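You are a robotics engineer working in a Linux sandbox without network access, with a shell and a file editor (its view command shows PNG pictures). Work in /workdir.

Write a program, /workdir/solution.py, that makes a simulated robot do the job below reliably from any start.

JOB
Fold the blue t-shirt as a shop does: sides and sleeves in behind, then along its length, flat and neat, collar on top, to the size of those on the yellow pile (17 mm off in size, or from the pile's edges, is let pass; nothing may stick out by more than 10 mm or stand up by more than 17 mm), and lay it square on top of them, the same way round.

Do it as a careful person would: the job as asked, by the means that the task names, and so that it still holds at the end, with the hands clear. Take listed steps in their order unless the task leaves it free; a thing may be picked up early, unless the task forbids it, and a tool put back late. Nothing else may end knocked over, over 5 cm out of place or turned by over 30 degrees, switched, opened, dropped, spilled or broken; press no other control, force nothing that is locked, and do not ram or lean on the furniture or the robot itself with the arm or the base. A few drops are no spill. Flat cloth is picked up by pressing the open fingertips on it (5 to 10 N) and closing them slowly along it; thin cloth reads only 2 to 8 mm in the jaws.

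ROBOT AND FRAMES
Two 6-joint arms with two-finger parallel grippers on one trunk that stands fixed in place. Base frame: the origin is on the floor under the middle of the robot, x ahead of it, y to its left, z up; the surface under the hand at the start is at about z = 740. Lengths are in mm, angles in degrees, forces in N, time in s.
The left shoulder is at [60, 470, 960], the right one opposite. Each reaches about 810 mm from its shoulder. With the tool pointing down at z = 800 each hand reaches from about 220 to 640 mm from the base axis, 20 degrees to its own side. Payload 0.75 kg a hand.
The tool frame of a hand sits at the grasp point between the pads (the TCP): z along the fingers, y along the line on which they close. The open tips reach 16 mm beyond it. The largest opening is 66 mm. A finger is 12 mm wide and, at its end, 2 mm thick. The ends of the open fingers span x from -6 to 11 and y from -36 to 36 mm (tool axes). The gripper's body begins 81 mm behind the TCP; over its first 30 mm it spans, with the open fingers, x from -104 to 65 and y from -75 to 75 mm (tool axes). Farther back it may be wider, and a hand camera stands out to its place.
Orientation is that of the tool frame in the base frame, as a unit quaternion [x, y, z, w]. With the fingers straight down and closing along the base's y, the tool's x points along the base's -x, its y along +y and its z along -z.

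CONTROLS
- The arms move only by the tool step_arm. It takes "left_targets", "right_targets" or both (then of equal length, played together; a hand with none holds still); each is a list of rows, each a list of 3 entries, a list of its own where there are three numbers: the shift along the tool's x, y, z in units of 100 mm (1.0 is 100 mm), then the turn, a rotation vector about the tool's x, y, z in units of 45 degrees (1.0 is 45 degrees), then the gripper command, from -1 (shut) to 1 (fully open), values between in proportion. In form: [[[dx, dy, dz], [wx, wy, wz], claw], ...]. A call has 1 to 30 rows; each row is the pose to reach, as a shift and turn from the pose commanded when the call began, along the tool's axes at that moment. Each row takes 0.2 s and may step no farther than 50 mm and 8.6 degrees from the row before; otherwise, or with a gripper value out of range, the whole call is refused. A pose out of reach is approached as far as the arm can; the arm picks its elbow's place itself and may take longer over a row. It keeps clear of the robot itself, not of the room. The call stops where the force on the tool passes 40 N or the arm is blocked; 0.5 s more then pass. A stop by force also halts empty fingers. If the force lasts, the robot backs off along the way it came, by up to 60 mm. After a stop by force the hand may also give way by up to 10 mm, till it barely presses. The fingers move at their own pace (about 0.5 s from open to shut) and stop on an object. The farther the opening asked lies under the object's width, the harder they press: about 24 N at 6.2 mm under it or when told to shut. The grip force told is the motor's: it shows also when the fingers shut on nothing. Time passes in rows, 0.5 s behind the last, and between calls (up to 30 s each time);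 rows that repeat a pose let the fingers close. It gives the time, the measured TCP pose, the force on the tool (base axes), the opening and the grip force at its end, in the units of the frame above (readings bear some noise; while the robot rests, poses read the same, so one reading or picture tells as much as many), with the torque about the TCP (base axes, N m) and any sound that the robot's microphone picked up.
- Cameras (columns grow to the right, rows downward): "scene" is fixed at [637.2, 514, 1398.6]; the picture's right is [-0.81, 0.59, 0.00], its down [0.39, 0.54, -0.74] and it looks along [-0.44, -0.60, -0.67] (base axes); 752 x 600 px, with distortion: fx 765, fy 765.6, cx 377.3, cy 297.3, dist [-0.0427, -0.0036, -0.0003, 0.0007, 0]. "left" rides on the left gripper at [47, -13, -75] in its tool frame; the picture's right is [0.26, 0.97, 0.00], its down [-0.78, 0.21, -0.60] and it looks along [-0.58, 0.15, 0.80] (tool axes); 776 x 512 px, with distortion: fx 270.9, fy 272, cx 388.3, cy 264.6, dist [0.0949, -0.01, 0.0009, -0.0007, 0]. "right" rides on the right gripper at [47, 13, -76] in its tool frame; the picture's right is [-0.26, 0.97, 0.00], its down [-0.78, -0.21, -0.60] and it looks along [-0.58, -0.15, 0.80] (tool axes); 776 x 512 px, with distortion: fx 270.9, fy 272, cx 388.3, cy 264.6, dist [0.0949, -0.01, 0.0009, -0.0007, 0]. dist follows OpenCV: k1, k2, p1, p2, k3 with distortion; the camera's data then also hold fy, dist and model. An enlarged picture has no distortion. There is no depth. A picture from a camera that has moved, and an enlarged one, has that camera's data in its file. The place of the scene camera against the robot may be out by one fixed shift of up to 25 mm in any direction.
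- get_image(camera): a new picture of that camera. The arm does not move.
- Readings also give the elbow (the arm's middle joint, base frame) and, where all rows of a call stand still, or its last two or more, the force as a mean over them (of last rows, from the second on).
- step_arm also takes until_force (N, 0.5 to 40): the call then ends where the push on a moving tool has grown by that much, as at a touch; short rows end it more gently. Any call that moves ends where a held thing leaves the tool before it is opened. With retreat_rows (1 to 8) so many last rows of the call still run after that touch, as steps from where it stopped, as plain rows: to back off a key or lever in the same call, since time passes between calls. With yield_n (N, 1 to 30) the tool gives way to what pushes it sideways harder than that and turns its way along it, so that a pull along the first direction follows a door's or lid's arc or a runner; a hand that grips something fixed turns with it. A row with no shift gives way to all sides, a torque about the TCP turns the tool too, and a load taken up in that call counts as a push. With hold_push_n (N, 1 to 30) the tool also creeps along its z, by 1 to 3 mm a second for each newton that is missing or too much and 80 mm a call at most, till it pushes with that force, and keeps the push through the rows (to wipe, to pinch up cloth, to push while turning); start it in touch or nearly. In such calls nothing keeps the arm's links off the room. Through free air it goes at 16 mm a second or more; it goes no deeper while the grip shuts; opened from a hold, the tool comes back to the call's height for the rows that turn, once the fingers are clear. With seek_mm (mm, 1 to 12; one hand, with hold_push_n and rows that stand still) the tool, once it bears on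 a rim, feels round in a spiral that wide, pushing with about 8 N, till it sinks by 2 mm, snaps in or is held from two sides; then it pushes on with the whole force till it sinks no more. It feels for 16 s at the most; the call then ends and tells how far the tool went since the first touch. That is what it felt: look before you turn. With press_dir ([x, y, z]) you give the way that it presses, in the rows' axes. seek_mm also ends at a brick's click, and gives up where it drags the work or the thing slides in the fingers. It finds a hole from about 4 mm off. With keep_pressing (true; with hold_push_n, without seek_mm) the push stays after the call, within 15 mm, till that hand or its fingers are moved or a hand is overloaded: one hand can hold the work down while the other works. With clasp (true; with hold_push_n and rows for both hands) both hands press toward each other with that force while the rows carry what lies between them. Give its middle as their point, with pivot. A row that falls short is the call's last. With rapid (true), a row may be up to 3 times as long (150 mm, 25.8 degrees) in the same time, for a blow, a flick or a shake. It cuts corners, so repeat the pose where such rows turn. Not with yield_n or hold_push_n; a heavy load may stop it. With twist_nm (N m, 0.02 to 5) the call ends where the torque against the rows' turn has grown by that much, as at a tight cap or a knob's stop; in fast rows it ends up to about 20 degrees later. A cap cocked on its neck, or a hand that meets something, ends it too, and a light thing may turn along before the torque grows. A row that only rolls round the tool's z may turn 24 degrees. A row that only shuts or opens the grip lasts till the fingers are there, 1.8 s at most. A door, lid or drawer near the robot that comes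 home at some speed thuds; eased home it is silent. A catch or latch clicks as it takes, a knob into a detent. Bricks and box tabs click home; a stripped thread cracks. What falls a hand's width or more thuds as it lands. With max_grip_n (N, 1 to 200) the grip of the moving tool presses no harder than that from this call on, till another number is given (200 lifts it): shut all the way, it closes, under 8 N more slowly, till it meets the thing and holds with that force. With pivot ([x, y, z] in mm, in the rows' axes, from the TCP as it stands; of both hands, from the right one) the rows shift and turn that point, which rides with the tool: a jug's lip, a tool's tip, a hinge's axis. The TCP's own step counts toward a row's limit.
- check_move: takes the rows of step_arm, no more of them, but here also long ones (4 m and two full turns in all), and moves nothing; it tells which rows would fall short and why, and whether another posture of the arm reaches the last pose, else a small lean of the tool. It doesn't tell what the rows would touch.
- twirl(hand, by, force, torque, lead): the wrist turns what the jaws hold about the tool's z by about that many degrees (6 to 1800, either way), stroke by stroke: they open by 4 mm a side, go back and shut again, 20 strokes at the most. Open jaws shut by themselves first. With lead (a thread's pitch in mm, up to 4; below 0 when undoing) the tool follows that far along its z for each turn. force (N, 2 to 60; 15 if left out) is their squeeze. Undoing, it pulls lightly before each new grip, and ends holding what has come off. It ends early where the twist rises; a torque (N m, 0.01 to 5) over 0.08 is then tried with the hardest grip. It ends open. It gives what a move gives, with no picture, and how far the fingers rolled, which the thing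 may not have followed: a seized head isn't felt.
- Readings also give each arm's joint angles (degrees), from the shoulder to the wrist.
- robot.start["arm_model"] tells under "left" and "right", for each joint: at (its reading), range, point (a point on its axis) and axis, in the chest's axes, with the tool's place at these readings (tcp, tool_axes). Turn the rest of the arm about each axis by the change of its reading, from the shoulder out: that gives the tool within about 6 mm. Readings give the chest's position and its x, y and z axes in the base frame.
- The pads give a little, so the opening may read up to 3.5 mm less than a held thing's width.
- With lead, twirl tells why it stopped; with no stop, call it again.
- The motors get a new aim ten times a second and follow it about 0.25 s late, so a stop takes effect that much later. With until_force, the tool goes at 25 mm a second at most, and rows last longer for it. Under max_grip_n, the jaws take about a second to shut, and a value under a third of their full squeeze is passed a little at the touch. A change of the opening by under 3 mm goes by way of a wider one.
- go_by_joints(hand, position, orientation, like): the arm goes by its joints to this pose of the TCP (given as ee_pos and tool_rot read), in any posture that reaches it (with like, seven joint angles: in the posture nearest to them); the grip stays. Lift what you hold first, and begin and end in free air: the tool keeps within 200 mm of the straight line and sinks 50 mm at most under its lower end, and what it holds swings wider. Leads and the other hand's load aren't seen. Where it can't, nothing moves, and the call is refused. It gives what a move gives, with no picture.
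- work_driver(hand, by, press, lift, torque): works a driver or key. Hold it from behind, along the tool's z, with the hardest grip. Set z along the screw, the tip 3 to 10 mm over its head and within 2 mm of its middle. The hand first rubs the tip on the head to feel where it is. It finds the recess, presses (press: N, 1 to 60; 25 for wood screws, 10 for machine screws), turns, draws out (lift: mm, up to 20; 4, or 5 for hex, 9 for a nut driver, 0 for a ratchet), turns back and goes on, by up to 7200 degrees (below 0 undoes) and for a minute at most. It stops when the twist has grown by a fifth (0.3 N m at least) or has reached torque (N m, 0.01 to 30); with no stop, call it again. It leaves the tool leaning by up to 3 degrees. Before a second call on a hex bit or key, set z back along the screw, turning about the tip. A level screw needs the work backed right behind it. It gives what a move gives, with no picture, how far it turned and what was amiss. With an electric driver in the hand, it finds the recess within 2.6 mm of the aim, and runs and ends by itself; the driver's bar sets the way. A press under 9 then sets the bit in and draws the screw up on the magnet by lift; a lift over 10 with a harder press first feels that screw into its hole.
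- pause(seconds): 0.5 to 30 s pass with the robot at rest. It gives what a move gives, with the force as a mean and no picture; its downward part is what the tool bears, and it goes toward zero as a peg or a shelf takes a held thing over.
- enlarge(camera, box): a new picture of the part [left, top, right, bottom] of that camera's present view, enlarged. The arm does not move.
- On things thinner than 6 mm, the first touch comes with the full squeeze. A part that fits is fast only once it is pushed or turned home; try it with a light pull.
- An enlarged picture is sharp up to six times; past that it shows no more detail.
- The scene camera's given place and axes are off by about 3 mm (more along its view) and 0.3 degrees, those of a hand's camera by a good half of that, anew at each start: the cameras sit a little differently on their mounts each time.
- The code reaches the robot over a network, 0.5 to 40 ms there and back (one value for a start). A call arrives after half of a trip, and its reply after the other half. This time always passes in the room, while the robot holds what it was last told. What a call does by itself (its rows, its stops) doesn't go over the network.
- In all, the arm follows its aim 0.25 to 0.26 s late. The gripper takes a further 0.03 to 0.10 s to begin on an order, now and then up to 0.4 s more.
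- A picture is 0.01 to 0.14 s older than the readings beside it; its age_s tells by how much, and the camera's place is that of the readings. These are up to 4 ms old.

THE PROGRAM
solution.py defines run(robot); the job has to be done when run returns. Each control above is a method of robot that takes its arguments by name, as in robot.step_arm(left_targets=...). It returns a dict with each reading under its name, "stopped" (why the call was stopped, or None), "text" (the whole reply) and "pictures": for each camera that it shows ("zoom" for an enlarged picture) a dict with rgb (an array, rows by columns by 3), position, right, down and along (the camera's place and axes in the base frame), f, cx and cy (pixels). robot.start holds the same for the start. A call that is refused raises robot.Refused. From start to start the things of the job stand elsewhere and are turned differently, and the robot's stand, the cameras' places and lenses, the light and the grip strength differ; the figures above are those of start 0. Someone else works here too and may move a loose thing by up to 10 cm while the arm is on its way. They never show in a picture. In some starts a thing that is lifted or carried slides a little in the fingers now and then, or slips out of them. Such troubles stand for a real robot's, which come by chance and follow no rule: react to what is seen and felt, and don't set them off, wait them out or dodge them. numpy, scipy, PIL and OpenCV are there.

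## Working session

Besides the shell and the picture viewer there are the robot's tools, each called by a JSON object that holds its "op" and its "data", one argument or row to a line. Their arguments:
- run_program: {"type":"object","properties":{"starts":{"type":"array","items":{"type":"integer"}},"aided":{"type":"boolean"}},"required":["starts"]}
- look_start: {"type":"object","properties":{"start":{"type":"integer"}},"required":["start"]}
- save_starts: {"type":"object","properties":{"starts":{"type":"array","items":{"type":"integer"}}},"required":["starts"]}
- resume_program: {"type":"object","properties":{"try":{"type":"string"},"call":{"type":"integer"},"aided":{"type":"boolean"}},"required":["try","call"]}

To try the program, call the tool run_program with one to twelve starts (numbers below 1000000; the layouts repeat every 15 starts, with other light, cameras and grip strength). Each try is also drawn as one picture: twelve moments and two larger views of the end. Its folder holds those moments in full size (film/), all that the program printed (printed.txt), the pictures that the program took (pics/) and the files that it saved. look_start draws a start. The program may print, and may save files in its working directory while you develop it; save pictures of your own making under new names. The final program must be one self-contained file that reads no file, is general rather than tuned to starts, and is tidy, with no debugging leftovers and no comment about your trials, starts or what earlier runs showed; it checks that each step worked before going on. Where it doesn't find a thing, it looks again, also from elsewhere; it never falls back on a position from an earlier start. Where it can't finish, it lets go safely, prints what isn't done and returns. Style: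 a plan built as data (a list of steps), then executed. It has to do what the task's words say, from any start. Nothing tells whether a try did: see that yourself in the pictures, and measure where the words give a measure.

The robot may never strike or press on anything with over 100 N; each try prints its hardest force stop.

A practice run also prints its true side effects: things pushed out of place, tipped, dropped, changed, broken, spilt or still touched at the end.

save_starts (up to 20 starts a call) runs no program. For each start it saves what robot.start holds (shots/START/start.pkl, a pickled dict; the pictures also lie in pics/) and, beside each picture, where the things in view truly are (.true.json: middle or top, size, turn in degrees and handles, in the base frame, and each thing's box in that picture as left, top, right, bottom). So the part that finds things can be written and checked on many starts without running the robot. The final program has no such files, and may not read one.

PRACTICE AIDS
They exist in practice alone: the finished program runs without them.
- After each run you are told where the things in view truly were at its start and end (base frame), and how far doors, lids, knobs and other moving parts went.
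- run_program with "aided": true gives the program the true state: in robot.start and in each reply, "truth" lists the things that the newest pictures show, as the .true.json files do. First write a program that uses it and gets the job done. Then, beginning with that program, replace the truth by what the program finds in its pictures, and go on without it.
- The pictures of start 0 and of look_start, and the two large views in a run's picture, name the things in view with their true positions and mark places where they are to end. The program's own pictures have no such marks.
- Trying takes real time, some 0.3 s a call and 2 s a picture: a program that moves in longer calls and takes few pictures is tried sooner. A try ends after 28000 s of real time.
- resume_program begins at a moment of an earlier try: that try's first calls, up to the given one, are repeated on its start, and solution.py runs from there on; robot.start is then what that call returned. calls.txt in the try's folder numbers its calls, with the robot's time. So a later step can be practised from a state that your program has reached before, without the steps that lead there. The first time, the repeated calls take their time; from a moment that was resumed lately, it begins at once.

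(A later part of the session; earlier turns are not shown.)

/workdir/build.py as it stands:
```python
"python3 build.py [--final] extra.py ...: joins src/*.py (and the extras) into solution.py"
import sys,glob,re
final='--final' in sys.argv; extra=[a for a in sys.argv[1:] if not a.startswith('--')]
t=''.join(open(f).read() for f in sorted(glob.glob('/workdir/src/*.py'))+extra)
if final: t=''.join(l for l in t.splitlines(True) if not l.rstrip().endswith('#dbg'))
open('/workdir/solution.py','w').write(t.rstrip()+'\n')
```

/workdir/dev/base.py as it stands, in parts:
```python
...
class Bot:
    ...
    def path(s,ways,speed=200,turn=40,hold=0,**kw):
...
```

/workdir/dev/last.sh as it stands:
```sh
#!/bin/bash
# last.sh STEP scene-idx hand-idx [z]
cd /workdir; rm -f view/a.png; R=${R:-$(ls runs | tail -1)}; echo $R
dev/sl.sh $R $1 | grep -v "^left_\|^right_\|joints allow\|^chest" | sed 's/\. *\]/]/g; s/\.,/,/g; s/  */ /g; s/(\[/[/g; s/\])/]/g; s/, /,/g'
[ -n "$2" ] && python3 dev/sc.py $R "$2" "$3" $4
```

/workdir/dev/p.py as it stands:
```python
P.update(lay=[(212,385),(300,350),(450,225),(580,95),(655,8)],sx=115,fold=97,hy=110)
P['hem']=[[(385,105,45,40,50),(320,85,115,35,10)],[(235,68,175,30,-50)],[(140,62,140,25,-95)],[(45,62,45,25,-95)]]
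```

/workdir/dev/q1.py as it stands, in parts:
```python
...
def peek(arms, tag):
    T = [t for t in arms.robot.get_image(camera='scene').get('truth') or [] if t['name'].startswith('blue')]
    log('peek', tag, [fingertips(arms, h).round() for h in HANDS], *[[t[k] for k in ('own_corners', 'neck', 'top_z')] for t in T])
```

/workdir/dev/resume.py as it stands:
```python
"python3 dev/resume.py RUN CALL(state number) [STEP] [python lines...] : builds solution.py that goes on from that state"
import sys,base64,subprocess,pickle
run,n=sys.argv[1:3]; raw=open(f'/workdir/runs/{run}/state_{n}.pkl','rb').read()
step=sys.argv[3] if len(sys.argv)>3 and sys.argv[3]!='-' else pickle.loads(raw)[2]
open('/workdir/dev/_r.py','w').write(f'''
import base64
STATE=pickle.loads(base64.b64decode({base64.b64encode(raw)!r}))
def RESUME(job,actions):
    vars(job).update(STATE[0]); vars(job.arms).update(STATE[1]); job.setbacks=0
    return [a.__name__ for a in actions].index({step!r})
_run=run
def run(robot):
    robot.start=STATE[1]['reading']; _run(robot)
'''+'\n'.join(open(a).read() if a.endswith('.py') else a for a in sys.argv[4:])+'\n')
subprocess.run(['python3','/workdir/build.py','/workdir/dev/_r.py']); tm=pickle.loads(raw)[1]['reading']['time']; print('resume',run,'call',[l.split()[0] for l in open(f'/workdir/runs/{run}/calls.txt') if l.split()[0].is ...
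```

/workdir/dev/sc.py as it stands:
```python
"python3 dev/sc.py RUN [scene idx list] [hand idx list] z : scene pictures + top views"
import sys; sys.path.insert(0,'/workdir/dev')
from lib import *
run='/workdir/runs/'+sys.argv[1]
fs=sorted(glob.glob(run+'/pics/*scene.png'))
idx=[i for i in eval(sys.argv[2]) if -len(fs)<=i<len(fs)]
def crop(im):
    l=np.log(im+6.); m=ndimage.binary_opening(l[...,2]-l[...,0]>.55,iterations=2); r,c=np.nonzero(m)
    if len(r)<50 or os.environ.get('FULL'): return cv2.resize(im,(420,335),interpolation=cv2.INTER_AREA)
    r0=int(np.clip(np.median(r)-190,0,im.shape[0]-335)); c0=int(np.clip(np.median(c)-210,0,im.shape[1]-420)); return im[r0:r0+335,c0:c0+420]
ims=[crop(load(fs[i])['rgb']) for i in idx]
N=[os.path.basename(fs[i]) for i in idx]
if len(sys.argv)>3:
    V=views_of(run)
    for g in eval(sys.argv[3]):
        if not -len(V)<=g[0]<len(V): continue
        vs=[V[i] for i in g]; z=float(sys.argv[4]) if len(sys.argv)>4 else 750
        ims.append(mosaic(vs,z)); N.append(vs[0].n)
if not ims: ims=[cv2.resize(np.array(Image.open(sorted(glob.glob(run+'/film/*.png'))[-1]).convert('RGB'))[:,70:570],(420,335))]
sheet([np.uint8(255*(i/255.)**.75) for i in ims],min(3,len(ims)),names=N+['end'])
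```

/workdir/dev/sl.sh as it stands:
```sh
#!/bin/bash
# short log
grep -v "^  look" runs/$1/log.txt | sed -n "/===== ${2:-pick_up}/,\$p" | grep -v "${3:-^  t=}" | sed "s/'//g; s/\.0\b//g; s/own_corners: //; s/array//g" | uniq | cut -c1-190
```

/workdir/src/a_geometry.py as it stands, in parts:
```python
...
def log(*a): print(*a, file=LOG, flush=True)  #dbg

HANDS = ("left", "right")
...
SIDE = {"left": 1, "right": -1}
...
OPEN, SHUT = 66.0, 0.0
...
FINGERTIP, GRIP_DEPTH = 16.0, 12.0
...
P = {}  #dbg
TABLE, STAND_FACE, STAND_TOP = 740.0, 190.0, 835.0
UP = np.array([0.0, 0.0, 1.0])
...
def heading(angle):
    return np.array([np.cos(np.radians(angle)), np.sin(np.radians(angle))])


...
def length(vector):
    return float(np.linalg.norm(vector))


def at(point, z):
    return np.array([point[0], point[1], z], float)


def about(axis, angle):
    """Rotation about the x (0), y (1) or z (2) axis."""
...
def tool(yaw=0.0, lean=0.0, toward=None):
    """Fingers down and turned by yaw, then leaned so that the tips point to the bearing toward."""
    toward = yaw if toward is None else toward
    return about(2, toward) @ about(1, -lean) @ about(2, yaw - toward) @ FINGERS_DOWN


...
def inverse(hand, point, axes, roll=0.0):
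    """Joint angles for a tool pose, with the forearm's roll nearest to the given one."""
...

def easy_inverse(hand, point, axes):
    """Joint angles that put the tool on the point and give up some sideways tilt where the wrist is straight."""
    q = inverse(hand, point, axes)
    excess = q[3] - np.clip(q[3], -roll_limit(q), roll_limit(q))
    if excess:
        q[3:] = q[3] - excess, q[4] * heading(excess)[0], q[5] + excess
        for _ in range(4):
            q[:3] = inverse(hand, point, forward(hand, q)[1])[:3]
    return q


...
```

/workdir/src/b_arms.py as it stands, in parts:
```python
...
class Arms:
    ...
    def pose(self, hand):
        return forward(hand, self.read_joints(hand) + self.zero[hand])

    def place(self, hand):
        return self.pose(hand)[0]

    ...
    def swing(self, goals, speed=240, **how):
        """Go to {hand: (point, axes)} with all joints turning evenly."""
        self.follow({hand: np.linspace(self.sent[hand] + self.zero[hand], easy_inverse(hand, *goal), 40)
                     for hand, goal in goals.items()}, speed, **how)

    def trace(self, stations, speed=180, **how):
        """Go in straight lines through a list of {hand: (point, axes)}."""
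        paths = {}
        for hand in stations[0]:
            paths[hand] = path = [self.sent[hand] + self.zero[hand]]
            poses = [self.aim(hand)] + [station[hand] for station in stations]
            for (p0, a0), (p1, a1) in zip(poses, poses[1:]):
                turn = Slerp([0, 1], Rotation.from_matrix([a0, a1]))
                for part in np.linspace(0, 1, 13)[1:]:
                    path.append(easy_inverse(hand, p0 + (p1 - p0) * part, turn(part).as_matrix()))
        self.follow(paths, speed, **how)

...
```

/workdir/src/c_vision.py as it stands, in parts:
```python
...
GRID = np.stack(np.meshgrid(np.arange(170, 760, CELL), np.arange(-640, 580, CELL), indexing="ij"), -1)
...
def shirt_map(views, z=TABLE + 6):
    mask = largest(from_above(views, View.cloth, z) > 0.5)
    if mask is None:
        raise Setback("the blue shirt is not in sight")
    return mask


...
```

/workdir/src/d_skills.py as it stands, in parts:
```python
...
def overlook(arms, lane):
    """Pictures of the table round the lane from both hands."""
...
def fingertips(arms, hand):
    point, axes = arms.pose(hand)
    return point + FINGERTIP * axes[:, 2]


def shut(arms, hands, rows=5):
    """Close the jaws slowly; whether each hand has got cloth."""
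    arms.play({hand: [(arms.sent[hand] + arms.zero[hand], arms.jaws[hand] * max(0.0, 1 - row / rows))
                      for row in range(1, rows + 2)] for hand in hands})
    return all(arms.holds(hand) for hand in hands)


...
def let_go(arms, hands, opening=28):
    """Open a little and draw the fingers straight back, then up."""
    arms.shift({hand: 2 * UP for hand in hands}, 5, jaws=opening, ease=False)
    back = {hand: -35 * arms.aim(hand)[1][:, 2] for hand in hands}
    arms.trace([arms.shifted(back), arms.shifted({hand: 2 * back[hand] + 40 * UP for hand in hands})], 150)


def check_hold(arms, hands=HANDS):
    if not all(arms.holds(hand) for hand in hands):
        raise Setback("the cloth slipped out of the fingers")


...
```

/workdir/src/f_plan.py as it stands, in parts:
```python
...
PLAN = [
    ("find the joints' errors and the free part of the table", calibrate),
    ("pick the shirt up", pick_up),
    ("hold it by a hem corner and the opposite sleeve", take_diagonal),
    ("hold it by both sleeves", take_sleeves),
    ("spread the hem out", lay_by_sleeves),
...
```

```bash
cd /workdir; python3 - <<'E'
s=open('src/a_geometry.py').read()
s=s.replace("def easy_inverse(hand, point, axes):","def easy_inverse(hand, point, axes, roll=0.0):").replace("    q = inverse(hand, point, axes)\n    excess","    q = inverse(hand, point, axes, roll)\n    excess")
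open('src/a_geometry.py','w').write(s)
s=open('src/b_arms.py').read()
s=s.replace("turn(part).as_matrix()))","turn(part).as_matrix(), path[-1][3] / 2))")
open('src/b_arms.py','w').write(s)
E
cat > dev/q2.py <<'E'
def sideways(hand, yaw, lean, roll):
    return tool(-SIDE[hand] * yaw, lean) @ about(2, SIDE[hand] * roll)

def lower_tip(point, axes, opening):
    return point + FINGERTIP * axes[:, 2] - np.sign(axes[2, 1]) * opening / 2 * axes[:, 1]

def scoop(arms, edges, axes, depth, opening=60):
    inward = {h: at(axes[h][:2, 2] / length(axes[h][:2, 2]), 0) for h in edges}
    def poses(along, up):
        return {h: (edges[h] + along * inward[h] + up * UP - lower_tip(0, axes[h], opening), axes[h]) for h in edges}
    arms.swing(poses(-25, 80), jaws=opening)
    arms.trace([poses(-18, 25)], 120)
    miss = {h: poses(-18, 25)[h][0] - arms.place(h) for h in edges}
    log('miss', miss)
    def fixed(along, up):
        return {h: (p + miss[h] * (1, 1, 0), a) for h, (p, a) in poses(along, up).items()}
    arms.trace([fixed(-16, -9)], 100)
    arms.trace([fixed(depth, -9)], 60)
    log('scoop', {h: lower_tip(*arms.pose(h), opening) - edges[h] for h in edges}); peek(arms, 'scooped')
    return shut(arms, list(edges))

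def side_edges(points, x):
    row = points[np.abs(points[:, 0] - x) < 8, 1]
    return {h: np.array([x, SIDE[h] * np.percentile(SIDE[h] * row, 99), TABLE]) for h in HANDS}

def held(hand, tips, axes):
    return tips - FINGERTIP * axes[:, 2], axes

def fold_hem(job):
    arms = job.arms
    points = GRID[shirt_map(overlook(arms, job.centre), TABLE + 12)]
    top, hem = points[:, 0].min(), points[:, 0].max()
    line = np.mean(np.percentile(points[points[:, 0] < top + 70, 1], [2, 98]))
    edges = side_edges(points, hem - P['s'])
    log('hem', top, hem, line, edges)
    scoop(arms, edges, {h: sideways(h, 72, 52, -90) for h in HANDS}, P['d1'])
    log('widths', [arms.reading[h + '_width'] for h in HANDS])
    check_hold(arms)
    half = (fingertips(arms, 'left') - fingertips(arms, 'right'))[1] / 2 + P['taut']
    start, end = hem - P['s'], top + P['s'] + P['short']
    def station(a):
        part = a / 180
        x, z = (start + end) / 2 + (start - end) / 2 * heading(a)[0], TABLE + 28 + 18 * part + P['h1'] * heading(a)[1]
        return {h: held(h, np.array([x, line + SIDE[h] * half, z]), sideways(h, 72 + 10 * part, 52 - 18 * part, -90 + 170 * part)) for h in HANDS}
    for part in ((25, 50, 75, 100), (125, 150, 165, 180)):
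        arms.trace([station(a) for a in part], 100); peek(arms, part[-1])
    let_go(arms, HANDS, 36)

def flip_packet(job):
    arms = job.arms
    points = GRID[shirt_map(overlook(arms, job.centre), TABLE + 15)]
    peek(arms, 'packet')
    top, fold = points[:, 0].min(), points[:, 0].max()
    edges = side_edges(points, top + P['s2'])
    line = (edges['left'][1] + edges['right'][1]) / 2
    log('packet', top, fold, edges)
    if P.get('stop'): return
    scoop(arms, edges, {h: sideways(h, 80, 45, -90) for h in HANDS}, P['d2'], OPEN)
    log('widths', [arms.reading[h + '_width'] for h in HANDS])
    check_hold(arms)
    half = (fingertips(arms, 'left') - fingertips(arms, 'right'))[1] / 2 + P['taut']
    def station(x, z, a):
        return {h: held(h, np.array([x, line + SIDE[h] * half, TABLE + z]), sideways(h, 80, 45, -90 - a)) for h in HANDS}
    for part in P['flip']:
        arms.trace([station(*s) for s in part], 100); peek(arms, part[-1])
    let_go(arms, HANDS, 44)
    overlook(arms, job.centre); peek(arms, 'flipped')
PLAN[-2:] = [('x', fold_hem), ('y', flip_packet)]
P.update(s=55, d1=8, taut=6, short=38, h1=115, s2=70, d2=14,
  flip=[[(305,60,15),(340,130,50),(370,190,90)],[(385,150,115),(440,105,145)],[(490,60,170),(515,40,180)]])
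E
python3 dev/resume.py 046_start7 33 - dev/p.py dev/q1.py dev/q2.py
```

```text
resume 046_start7 call ['170'] fold_hem
```

{"op": "resume_program", "data": {
  "try": "046_start7",
  "call": 170,
  "aided": true
}}

```text
start 7: the program ran to its end; ended at 301 s after 11 calls; force stops 1, the hardest at 40 N; side effects: none; picture: runs/050_start7/film.png
truly, at the start (base frame, mm): blue t-shirt middle [423.0, 50.0, 768.0], its own corners (two of the hem, then the upper outer ends) [[493.0, 16.0, 742.0], [396.0, 16.0, 741.0], [459.0, 129.0, 741.0], [460.0, 83.0, 777.0]], the middle of its top edge [447.0, 87.0, 769.0], 22% lying open; folded yellow t-shirt middle [399.0, 338.0, 771.0], turned -90.0 degrees; folded yellow t-shirt middle [409.0, 341.0, 750.0], turned -93.0 degrees; red tape gun middle [539.0, -306.0, 769.0], turned 10.0 degrees
truly, at the end (base frame, mm): blue t-shirt middle [433.0, -16.0, 749.0], its own corners (two of the hem, then the upper outer ends) [[619.0, -38.0, 768.0], [633.0, 13.0, 769.0], [322.0, 27.0, 758.0], [340.0, -54.0, 770.0]], the middle of its top edge [237.0, -13.0, 742.0], 48% lying open; red tape gun middle [539.0, -306.0, 769.0], turned 10.0 degrees; folded yellow t-shirt middle [399.0, 338.0, 771.0], turned -90.0 degrees; folded yellow t-shirt middle [409.0, 341.0, 750.0], turned -93.0 degrees; brown carton left top flap middle [435.0, -455.0, 749.0], turned to 0.0 degrees (shut 90.0, open 0.0); brown carton front top flap middle [439.0, -490.0, 742.0], turned to 0.0 degrees (shut 90.0, open 0.0); brown carton left wall middle [345.0, -455.0, 749.0], turned to 2.0 degrees (shut 90.0, open 0.0)
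truly, parts that move: brown carton left top flap turns from 90 (shut) to 0 (open) degrees: 0 at the start, 0 to 0 on the way, 0 at the end; light switch rocker turns from -7 (shut) to 7 (open) degrees: 7 at the start, 7 to 7 on the way, 7 at the end; brown carton front top flap turns from 90 (shut) to 0 (open) degrees: 0 at the start, 0 to 0 on the way, 0 at the end; brown carton left wall turns from 90 (shut) to 0 (open) degrees: 2 at the start, 2 to 2 on the way, 2 at the end
x: a move was cut short
```

```bash
cd /workdir; dev/last.sh fold_hem "[0,1,2,3,4,5,8]" "[range(4,8),range(8,12)]" 765
```

```text
050_start7
===== fold_hem call 1 t 289
 truth {[[619,-38,768],[633,13,769],[322,27,758],[340,-54,770]],neck: [237,-13,742],lies_open: 0.48,top_z: 780}
hem 220 646 -25 {left: [591,42,740],right: [ 591,-102,740]}
miss {left: [ 5.1,-5.6,14.9],right: [ 4.7,6.2,14]}
STOP time: 299.7
stops so far: 1,the hardest at 40 N
stopped in row 2 (left hand): the force on the tool passed its limit at 40 N (the readings are from after the stop); the commanded pose is now the measured one
SETBACK a move was cut short
```

View /workdir/view/a.png

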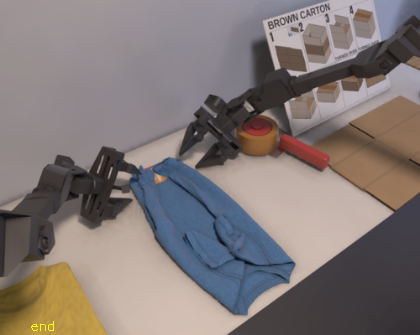

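```bash
cd /workdir; grep "  t=\|STOP" -A0 runs/050_start7/log.txt | tail -9 | cut -c1-150; grep -A22 "^STOP" runs/050_start7/log.txt | cut -c1-200
```

```text
--
  t=297.1 r=10 #8 l [585.  60. 853.] err [ -5.2  -1.5 -10.3] rot 1 w 60.0 F [0.2, -0.9, 2.6] q [-29.  51.  64. -60.  39.  -7.]
  t=297.1 r=10 #8 r [ 585. -120.  853.] err [-4.1  0.1 -6.2] rot 1 w 60.2 F [1.8, 0.6, 3.2] q [23. 46. 74. 65. 41. -4.]
  t=298.6 r=11 #9 l [587.  54. 798.] err [ -5.1   5.6 -14.9] rot 2 w 60.0 F [-5.4, 2.4, 3.1] q [-29.  58.  61. -65.  36.  -1.]
  t=298.6 r=11 #9 r [ 587. -114.  798.] err [ -4.7  -6.2 -14. ] rot 2 w 60.2 F [-5.8, -3.9, 2.7] q [ 23.  53.  72.  71.  39. -11.]
--
  t=299.7 r=12 #10 l [593.  46. 764.] err [-3.   8.5  7. ] rot 2 w 59.7 F [2.4, -0.8, 1.2] q [-30.  64.  56. -65.  36.  -0.]
  t=299.7 r=12 #10 r [ 593. -105.  764.] err [ -0.7 -10.   11.2] rot 1 w 59.8 F [4.2, 1.7, 1.6] q [ 24.  59.  68.  72.  38. -13.]
STOP time: 299.7
STOP time: 299.7
left_ee_pos: [586.9, 52.6, 771.1]
left_tool_rot: [-0.132, 0.895, -0.422, 0.063]
left_ft_force: [2.4, -0.8, 1.2]
left_ft_torque: [0.05, 0.03, 0.02]
left_width: 59.7
left_grip_force: 0.0
left_joint angles: [29.2, 62.0, 0.0, 58.1, 63.0, 36.9, 0.9]
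left_elbow: [316.1, 326.8, 1048.1]
right_ee_pos: [602.8, -118.3, 782.7]
right_tool_rot: [0.181, 0.872, 0.451, 0.064]
right_ft_force: [4.2, 1.7, 1.6]
right_ft_torque: [-0.1, 0.05, 0.06]
right_width: 59.8
right_grip_force: 0.0
right_joint angles: [22.2, 56.8, 0.0, 69.0, 75.2, 38.6, -10.8]
right_elbow: [322.9, -363.1, 1075.0]
left joints allow a turn about the tool's z of: [170.0, -170.0]
right joints allow a turn about the tool's z of: [180.0, -160.0]
chest position: [-0.3, 0.0, 959.7]
chest axes: [[1.0, 0.0, 0.0002], [0.0, 1.0, 0.0], [-0.0002, 0.0, 1.0]]
stops so far: 1, the hardest at 40 N
stopped in row 2 (left hand): the force on the tool passed its limit at 40 N (the readings are from after the stop); the commanded pose is now the measured one
```

```bash
cd /workdir; python3 - <<'E'
s=open('dev/q2.py').read()
s=s.replace("opening / 2 * axes","(opening / 2 + 2) * axes").replace("miss[h] * (1, 1, 0)","miss[h]").replace("poses(-18, 25)","poses(-18, 35)")
s=s.replace("arms.trace([fixed(-16, -9)], 100)","arms.trace([fixed(-16, -5)], 50)").replace("fixed(depth, -9)","fixed(depth, -5)")
open('dev/q2.py','w').write(s)
E
python3 dev/resume.py 046_start7 33 - dev/p.py dev/q1.py dev/q2.py
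```

```text
resume 046_start7 call ['170'] fold_hem
```

{"op": "resume_program", "data": {
  "try": "046_start7",
  "call": 170,
  "aided": true
}}

```text
start 7: the program ran to its end; ended at 341 s after 31 calls; force stops 1, the hardest at 47 N; side effects: boat tee is still touched; picture: runs/051_start7/film.png
truly, at the start (base frame, mm): blue t-shirt middle [423.0, 50.0, 768.0], its own corners (two of the hem, then the upper outer ends) [[493.0, 16.0, 742.0], [396.0, 16.0, 741.0], [459.0, 129.0, 741.0], [460.0, 83.0, 777.0]], the middle of its top edge [447.0, 87.0, 769.0], 22% lying open; folded yellow t-shirt middle [399.0, 338.0, 771.0], turned -90.0 degrees; folded yellow t-shirt middle [409.0, 341.0, 750.0], turned -93.0 degrees; red tape gun middle [539.0, -306.0, 769.0], turned 10.0 degrees
truly, at the end (base frame, mm): blue t-shirt middle [359.0, -15.0, 755.0], its own corners (two of the hem, then the upper outer ends) [[282.0, -68.0, 755.0], [292.0, 52.0, 766.0], [319.0, 27.0, 754.0], [340.0, -51.0, 768.0]], the middle of its top edge [237.0, -13.0, 742.0], 28% lying open; folded yellow t-shirt middle [399.0, 338.0, 771.0], turned -90.0 degrees; folded yellow t-shirt middle [409.0, 341.0, 750.0], turned -93.0 degrees; red tape gun middle [539.0, -306.0, 769.0], turned 10.0 degrees; brown carton left bottom flap middle [255.0, -455.0, 749.0], turned to 0.0 degrees (shut 90.0, open 0.0); brown carton left wall middle [345.0, -455.0, 749.0], turned to 2.0 degrees (shut 90.0, open 0.0); brown carton left top flap middle [435.0, -455.0, 749.0], turned to 0.0 degrees (shut 90.0, open 0.0); brown carton front bottom flap middle [251.0, -490.0, 742.0], turned to 0.0 degrees (shut 90.0, open 0.0); brown carton middle [345.0, -490.0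, 742.0], turned -90.0 degrees; brown carton front top flap middle [439.0, -490.0, 742.0], turned to 0.0 degrees (shut 90.0, open 0.0)
truly, parts that move: brown carton left top flap turns from 90 (shut) to 0 (open) degrees: 0 at the start, 0 to 0 on the way, 0 at the end; light switch rocker turns from -7 (shut) to 7 (open) degrees: 7 at the start, 7 to 7 on the way, 7 at the end; brown carton front top flap turns from 90 (shut) to 0 (open) degrees: 0 at the start, 0 to 0 on the way, 0 at the end; brown carton left wall turns from 90 (shut) to 0 (open) degrees: 2 at the start, 2 to 2 on the way, 2 at the end; brown carton left bottom flap turns from 90 (shut) to 0 (open) degrees: 0 at the start, 0 to 0 on the way, 0 at the end; brown carton front bottom flap turns from 90 (shut) to 0 (open) degrees: 0 at the start, 0 to 0 on the way, 0 at the end
y: a move was cut short
```

```bash
cd /workdir; dev/last.sh fold_hem "[0,1,2,3,4,5,8]" "[range(4,8),range(8,12)]" 765
```

```text
051_start7
===== fold_hem call 1 t 289
 truth {[[619,-38,768],[633,13,769],[322,27,758],[340,-54,770]],neck: [237,-13,742],lies_open: 0.48,top_z: 780}
hem 220 646 -25 {left: [591,42,740],right: [ 591,-102,740]}
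miss {left: [ 5.7,-5.2,14],right: [ 5.1,7.9,13.3]}
scoop {left: [10.9,1.1,-2.6],right: [12.6,-1.9,1.6]}
peek scooped [[609,24,762],[610,-85,767]] [[[619,-38,768],[633,13,769],[322,27,758],[340,-54,770]],[237,-13,742],780]
widths [4.1,4.4]
peek 100 [[425,27,871],[426,-76,875]] [[[409,-30,878],[416,17,890],[322,27,759],[341,-54,770]],[237,-13,742],901]
peek 180 [[312,32,778],[312,-83,778]] [[[282,-68,756],[297,41,780],[319,27,752],[336,-53,766]],[237,-13,742],806]
===== flip_packet call 19 t 323.4
 truth {[[282,-68,756],[291,51,767],[319,27,754],[339,-51,768]],neck: [237,-13,742],lies_open: 0.28,top_z: 804}
peek packet [[ 297,135,1150],[ 295,-200,1157]] [[[282,-68,756],[291,51,767],[319,27,754],[339,-51,768]],[237,-13,742],804]
packet 222 456 {left: [292. ,61.8,740],right: [ 292,-110,740]}
miss {left: [ 4.7,-2. ,7.4],right: [5.3,3.7,6.7]}
STOP time: 339.2
stops so far: 1,the hardest at 47 N
stopped in row 4 (right hand): the force on the tool passed its limit at 47 N (the readings are from after the stop); the commanded pose is now the measured one
SETBACK a move was cut short
```

View /workdir/view/a.png

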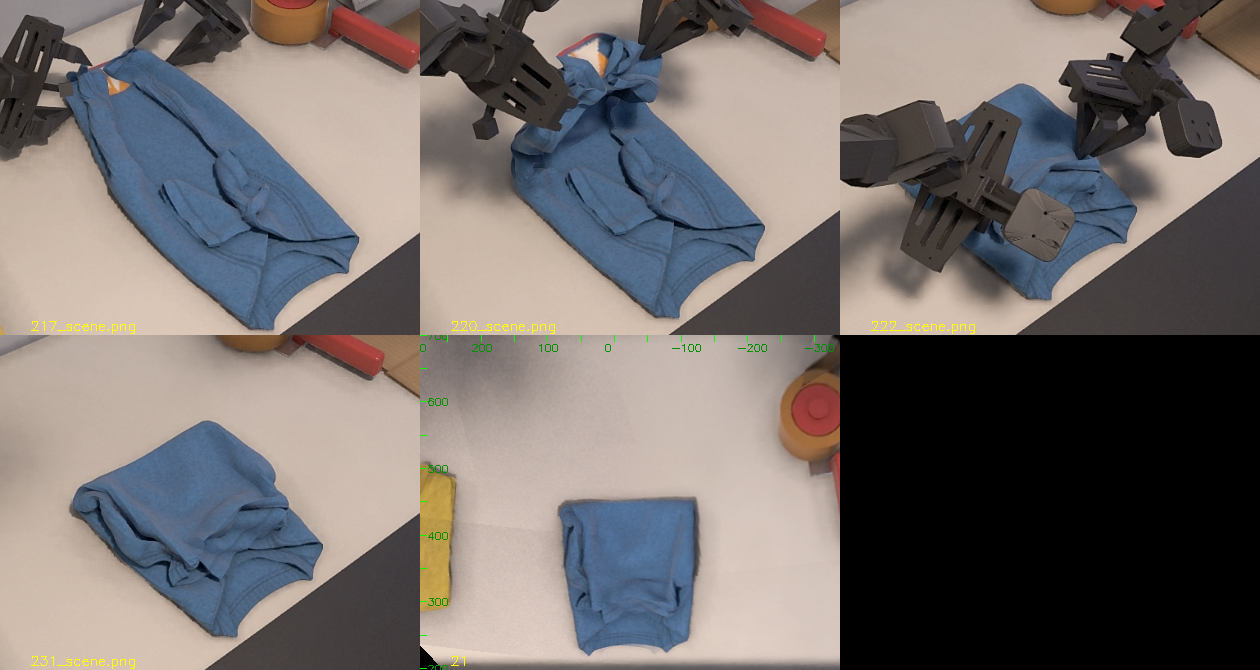

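```bash
cd /workdir; wc -l src/*.py dev/q1.py dev/q2.py dev/p.py; cat src/a_geometry.py src/b_arms.py
```

```text
  162 src/a_geometry.py
  138 src/b_arms.py
  181 src/c_vision.py
  143 src/d_skills.py
  225 src/e_steps.py
   55 src/f_plan.py
   27 dev/q1.py
   70 dev/q2.py
    2 dev/p.py
 1003 total
"""Fold the blue t-shirt and lay it on the yellow pile. Lengths in mm, angles in degrees."""
import itertools

import cv2
import numpy as np
from scipy import ndimage
from scipy.spatial.transform import Rotation, Slerp
import json, pickle, time  #dbg
LOG = open('log.txt', 'w')  #dbg
np.set_printoptions(precision=1, suppress=True, linewidth=200)  #dbg
def log(*a): print(*a, file=LOG, flush=True)  #dbg

HANDS = ("left", "right")
OTHER = {"left": "right", "right": "left"}
SIDE = {"left": 1, "right": -1}
SHOULDER = {hand: np.array([60.0, 470.0 * SIDE[hand], 960.0]) for hand in HANDS}
UPPER_ARM, FOREARM, HAND_LENGTH, ELBOW_KINK = 305.9, 300.0, 199.7, 11.3
FINGERS_DOWN = np.diag([-1.0, 1.0, -1.0])
OPEN, SHUT = 66.0, 0.0
GRIPPER_BODY = np.array([*itertools.product((-36, 36), (-76, 76), (-81, -111)),
                         *itertools.product((-104, 65), (-30, 30), (-81, -111))], float)
FINGERTIP, GRIP_DEPTH = 16.0, 12.0
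PACKET_WIDTH = 182.0
P = {}  #dbg
TABLE, STAND_FACE, STAND_TOP = 740.0, 190.0, 835.0
UP = np.array([0.0, 0.0, 1.0])


class Setback(Exception):
    """A step did not give what the next one needs."""


# ---------------------------------------------------------------- geometry

def wrap(angle, period=360):
    return (angle + period / 2) % period - period / 2


def heading(angle):
    return np.array([np.cos(np.radians(angle)), np.sin(np.radians(angle))])


def angle_of(vector):
    return float(np.degrees(np.arctan2(vector[1], vector[0])))


def length(vector):
    return float(np.linalg.norm(vector))


def at(point, z):
    return np.array([point[0], point[1], z], float)


def about(axis, angle):
    """Rotation about the x (0), y (1) or z (2) axis."""
    c, s = heading(angle)
    i, j = (axis + 1) % 3, (axis + 2) % 3
    matrix = np.eye(3)
    matrix[i, i], matrix[i, j], matrix[j, i], matrix[j, j] = c, -s, s, c
    return matrix


def turn_between(first, second):
    return float(np.degrees(np.arccos(np.clip((np.trace(first.T @ second) - 1) / 2, -1, 1))))


def tool(yaw=0.0, lean=0.0, toward=None):
    """Fingers down and turned by yaw, then leaned so that the tips point to the bearing toward."""
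    toward = yaw if toward is None else toward
    return about(2, toward) @ about(1, -lean) @ about(2, yaw - toward) @ FINGERS_DOWN


def bearing(hand, point):
    return angle_of(np.asarray(point)[:2] - SHOULDER[hand][:2])


def links(q):
    """The frames of an arm's six links."""
    angles = (q[0], q[1] + ELBOW_KINK - 90, q[2] - ELBOW_KINK, q[3], q[4], q[5])
    return list(itertools.accumulate(map(about, (2, 1, 1, 0, 1, 0), angles), np.matmul))


def joint_axes(q):
    return np.array([frame[:, axis] for frame, axis in zip(links(q), (2, 1, 1, 0, 1, 0))])


def forward(hand, q):
    _, upper, fore, _, _, last = links(q)
    point = SHOULDER[hand] + UPPER_ARM * upper[:, 0] + FOREARM * fore[:, 0] + HAND_LENGTH * last[:, 0]
    return point, np.column_stack([-last[:, 2], last[:, 1], last[:, 0]])


def stretch(hand, point, axes):
    """Distance from the shoulder to the wrist."""
    return length(point - HAND_LENGTH * axes[:, 2] - SHOULDER[hand])


def inverse(hand, point, axes, roll=0.0):
    """Joint angles for a tool pose, with the forearm's roll nearest to the given one."""
    wrist = point - HAND_LENGTH * axes[:, 2] - SHOULDER[hand]
    d = min(length(wrist), UPPER_ARM + FOREARM - 1)
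    rise = angle_of((length(wrist[:2]), wrist[2]))
    rise += np.degrees(np.arccos((UPPER_ARM ** 2 + d ** 2 - FOREARM ** 2) / (2 * UPPER_ARM * d)))
    bend = np.degrees(np.arccos((d ** 2 - UPPER_ARM ** 2 - FOREARM ** 2) / (2 * UPPER_ARM * FOREARM)))
    fore = about(2, angle_of(wrist)) @ about(1, bend - rise)
    m = fore.T @ np.column_stack([axes[:, 2], axes[:, 1], -axes[:, 0]])
    q4, q5 = angle_of((-m[2, 0], m[1, 0])), angle_of((m[0, 0], length(m[1:, 0])))
    if abs(wrap(q4 - roll)) > 90:
        q4, q5 = wrap(q4 + 180), -q5
    rest = (about(0, q4) @ about(1, q5)).T @ m
    return np.array([angle_of(wrist), 90 - ELBOW_KINK - rise, bend + ELBOW_KINK, q4, q5, angle_of(rest[1:, 1])])


def roll_limit(q):
    """A nearly straight wrist tilts sideways only by spinning the forearm; this much of that is allowed."""
    bent, sideways = np.abs(q[4] * heading(q[3]))
    return 3 * bent + 6 * max(0.0, sideways - 15)


def easy_inverse(hand, point, axes, roll=0.0):
    """Joint angles that put the tool on the point and give up some sideways tilt where the wrist is straight."""
    q = inverse(hand, point, axes, roll)
    excess = q[3] - np.clip(q[3], -roll_limit(q), roll_limit(q))
    if excess:
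        q[3:] = q[3] - excess, q[4] * heading(excess)[0], q[5] + excess
        for _ in range(4):
            q[:3] = inverse(hand, point, forward(hand, q)[1])[:3]
    return q


def reaches(hand, point, axes, limit=570.0):
    body = point + GRIPPER_BODY @ axes.T
    if not 170 < stretch(hand, point, axes) < limit or np.any((body[:, 0] < STAND_FACE) & (body[:, 2] < STAND_TOP)):
        return False
    q = inverse(hand, point, axes)
    return -98 < q[1] < 67.5 and abs(q[3]) < min(80, roll_limit(q) + 1) and -98 < q[4] < 119 and abs(q[5]) < 165


def leaned(hand, point, axes, least=0, limit=570.0):
    """The given tool axes, leaned away from the shoulder no more than it takes to reach the point."""
    frame = about(2, bearing(hand, point))
    for lean in range(least, 100, 2):
        tilted = frame @ about(1, -lean) @ frame.T @ axes
        if reaches(hand, point, tilted, limit + max(0, lean - 40) * 0.6):
            return tilted
    raise Setback(f"the {hand} hand does not reach {np.round(point)}")


def pinch_axes(hand, tips, closing=None, slack=0.7):
    """Tool axes that put both fingertips level on a spot, closing as nearly as may be along the given bearing."""
    natural = bearing(hand, tips)
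    wanted = natural if closing is None else natural + wrap(closing - 90 - natural, 180)
    choices = sorted(itertools.product(range(-90, 91, 5), range(0, 53, 4)), key=lambda c: abs(c[0]) + slack * c[1])
    for limit in (560, 585):
        for swivel, lean in choices:
            axes = tool(wanted + swivel, lean)
            point = tips - FINGERTIP * axes[:, 2]
            if reaches(hand, point - 8 * UP, axes, limit) and reaches(hand, point + 70 * UP, axes, limit + 10):
                return axes
    raise Setback(f"the {hand} hand cannot pinch at {np.round(tips)}")


# ---------------------------------------------------------------- motion

class Arms:
    """Both arms, moved in true poses: the joints' zero errors are taken out of aims and readings."""

    ROW_TIME, ROW_SHIFT, ROW_TURN = 0.2, 47.0, 8.1

    def __init__(self, robot):
        self.robot = robot
        self.reading = robot.start
        self.zero = {hand: np.zeros(6) for hand in HANDS}
        self.sent = {hand: self.read_joints(hand) for hand in HANDS}
        self.jaws = {hand: OPEN for hand in HANDS}
        self.truth = None; self.t0 = time.time()  #dbg

    def read_joints(self, hand):
        mirror = -SIDE[hand]
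        return np.delete(self.reading[hand + "_joint angles"], 2) * [mirror, 1, 1, mirror, 1, mirror]

    def read_pose(self, hand):
        axes = Rotation.from_quat(self.reading[hand + "_tool_rot"]).as_matrix()
        return np.array(self.reading[hand + "_ee_pos"], float), axes

    def pose(self, hand):
        return forward(hand, self.read_joints(hand) + self.zero[hand])

    def place(self, hand):
        return self.pose(hand)[0]

    def aim(self, hand):
        return forward(hand, self.sent[hand] + self.zero[hand])

    def lift_force(self, hand):
        return self.reading[hand + "_ft_force"][2]

    def holds(self, hand):
        return self.jaws[hand] == SHUT and self.reading[hand + "_width"] > 0.7

    def take_aim(self, hand):
        """Make the robot's commanded pose a known one: the place where the hand stands."""
        point, axes = self.read_pose(hand)
        self.sent[hand] = inverse(hand, point, axes, self.read_joints(hand)[3])
        try:
            self.reading = self.robot.go_by_joints(
                hand=hand, position=point.tolist(), orientation=Rotation.from_matrix(axes).as_quat().tolist(),
                like=list(self.reading[hand + "_joint angles"]))
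        except self.robot.Refused:
            pass
            log('take_aim refused', hand)  #dbg

    def play(self, tracks):
        """Send rows of (true joint angles, opening) for one hand or both."""
        for first in range(0, len(next(iter(tracks.values()))), 30):
            chunk = {hand: track[first:first + 30] for hand, track in tracks.items()}
            targets = {}
            for hand, track in chunk.items():
                origin, frame = forward(hand, self.sent[hand])
                targets[hand + "_targets"] = rows = []
                for q, jaws in track:
                    point, axes = forward(hand, q - self.zero[hand])
                    turn = Rotation.from_matrix(frame.T @ axes).as_rotvec(degrees=True)
                    rows.append([(frame.T @ (point - origin) / 100).tolist(), (turn / 45).tolist(),
                                 float(np.clip(2 * jaws / OPEN - 1, -1, 1))])
            self.reading = self.robot.step_arm(**targets)
            for hand, track in chunk.items():
                self.sent[hand], self.jaws[hand] = track[-1][0] - self.zero[hand], track[-1][1]
                log('  t=%.1f r=%.0f #%d' % (self.reading['time'], time.time() - self.t0, self.robot._n), hand[0], self.aim(hand)[0].round(), 'err', self.place(hand) - self.aim(hand)[0], 'rot %.0f' % turn_between(self.pose(hand)[1], self.aim(hand)[1]), 'w', self.reading[hand + '_width'], 'F', self.reading[hand + '_ft_force'], 'q', track[-1][0].round())  #dbg
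            if self.reading["stopped"] or "out of reach" in self.reading["text"]:
                log('STOP', self.reading['text'])  #dbg
                for hand in chunk:
                    self.take_aim(hand)
                raise Setback("a move was cut short")

    def follow(self, paths, speed, jaws=None, rest=0, ease=True):
        """Run along finely sampled joint paths together, at about the given speed."""
        costs = []
        for hand, path in paths.items():
            poses = [forward(hand, q - self.zero[hand]) for q in path]
            costs.append([max(length(b[0] - a[0]) / min(self.ROW_SHIFT, speed * self.ROW_TIME),
                              turn_between(a[1], b[1]) / self.ROW_TURN, np.abs(v - u).max() / 16, 1e-4)
                          for a, b, u, v in zip(poses, poses[1:], path, path[1:])])
        along = np.r_[0, np.cumsum(np.max(costs, axis=0))]
        ramp = 3.0 if ease and along[-1] > 2 else 1.0
        for count in itertools.count(1):
            pace = np.minimum(1, np.minimum(np.arange(1, count + 1), np.arange(count, 0, -1)) / ramp)
            if pace.sum() >= along[-1]:
                break
        marks = np.cumsum(pace) / pace.sum()
        tracks = {}
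        for hand, path in paths.items():
            start = self.jaws[hand]
            end = start if jaws is None else jaws[hand] if isinstance(jaws, dict) else jaws
            track = [(np.array([np.interp(mark * along[-1], along, joint) for joint in np.transpose(path)]),
                      start + (end - start) * mark) for mark in marks]
            tracks[hand] = track[:-1] + [(track[-1][0], end)] * (1 + rest)
        self.play(tracks)

    def swing(self, goals, speed=240, **how):
        """Go to {hand: (point, axes)} with all joints turning evenly."""
        self.follow({hand: np.linspace(self.sent[hand] + self.zero[hand], easy_inverse(hand, *goal), 40)
                     for hand, goal in goals.items()}, speed, **how)

    def trace(self, stations, speed=180, **how):
        """Go in straight lines through a list of {hand: (point, axes)}."""
        paths = {}
        for hand in stations[0]:
            paths[hand] = path = [self.sent[hand] + self.zero[hand]]
            poses = [self.aim(hand)] + [station[hand] for station in stations]
            for (p0, a0), (p1, a1) in zip(poses, poses[1:]):
                turn = Slerp([0, 1], Rotation.from_matrix([a0, a1]))
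                for part in np.linspace(0, 1, 13)[1:]:
                    path.append(easy_inverse(hand, p0 + (p1 - p0) * part, turn(part).as_matrix(), path[-1][3] / 2))
        self.follow(paths, speed, **how)

    def shifted(self, shifts):
        return {hand: (self.aim(hand)[0] + shift, self.aim(hand)[1]) for hand, shift in shifts.items()}

    def shift(self, shifts, speed=150, **how):
        self.trace([self.shifted(shifts)], speed, **how)

    def settle(self, points, rounds=1):
        """Make up for the joints' friction and sag."""
        for _ in range(rounds):
            misses = {hand: point - self.place(hand) for hand, point in points.items()}
            if max(map(length, misses.values())) > 3:
                self.shift(misses)

    def look(self, hand):
        reply = self.robot.get_image(camera=hand)
        for t in reply.get('truth') or []:  #dbg
            if t['name'].startswith('blue'): self.truth = t; log('  truth', {k: t[k] for k in ('own_corners', 'neck', 'lies_open', 'top_z')})  #dbg
        log('  look', hand, self.robot._n, json.dumps([self.read_joints(hand).tolist(), self.zero[hand].round(2).tolist()]))  #dbg
        return View(hand, reply["pictures"][hand], self.read_joints(hand), self.zero[hand])

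def peek(arms, tag):  #dbg
    T = [t for t in arms.robot.get_image(camera='scene').get('truth') or [] if t['name'].startswith('blue')]  #dbg
    log('peek', tag, [fingertips(arms, h).round() for h in HANDS], *[[t[k] for k in ('own_corners', 'neck', 'top_z')] for t in T])  #dbg
```

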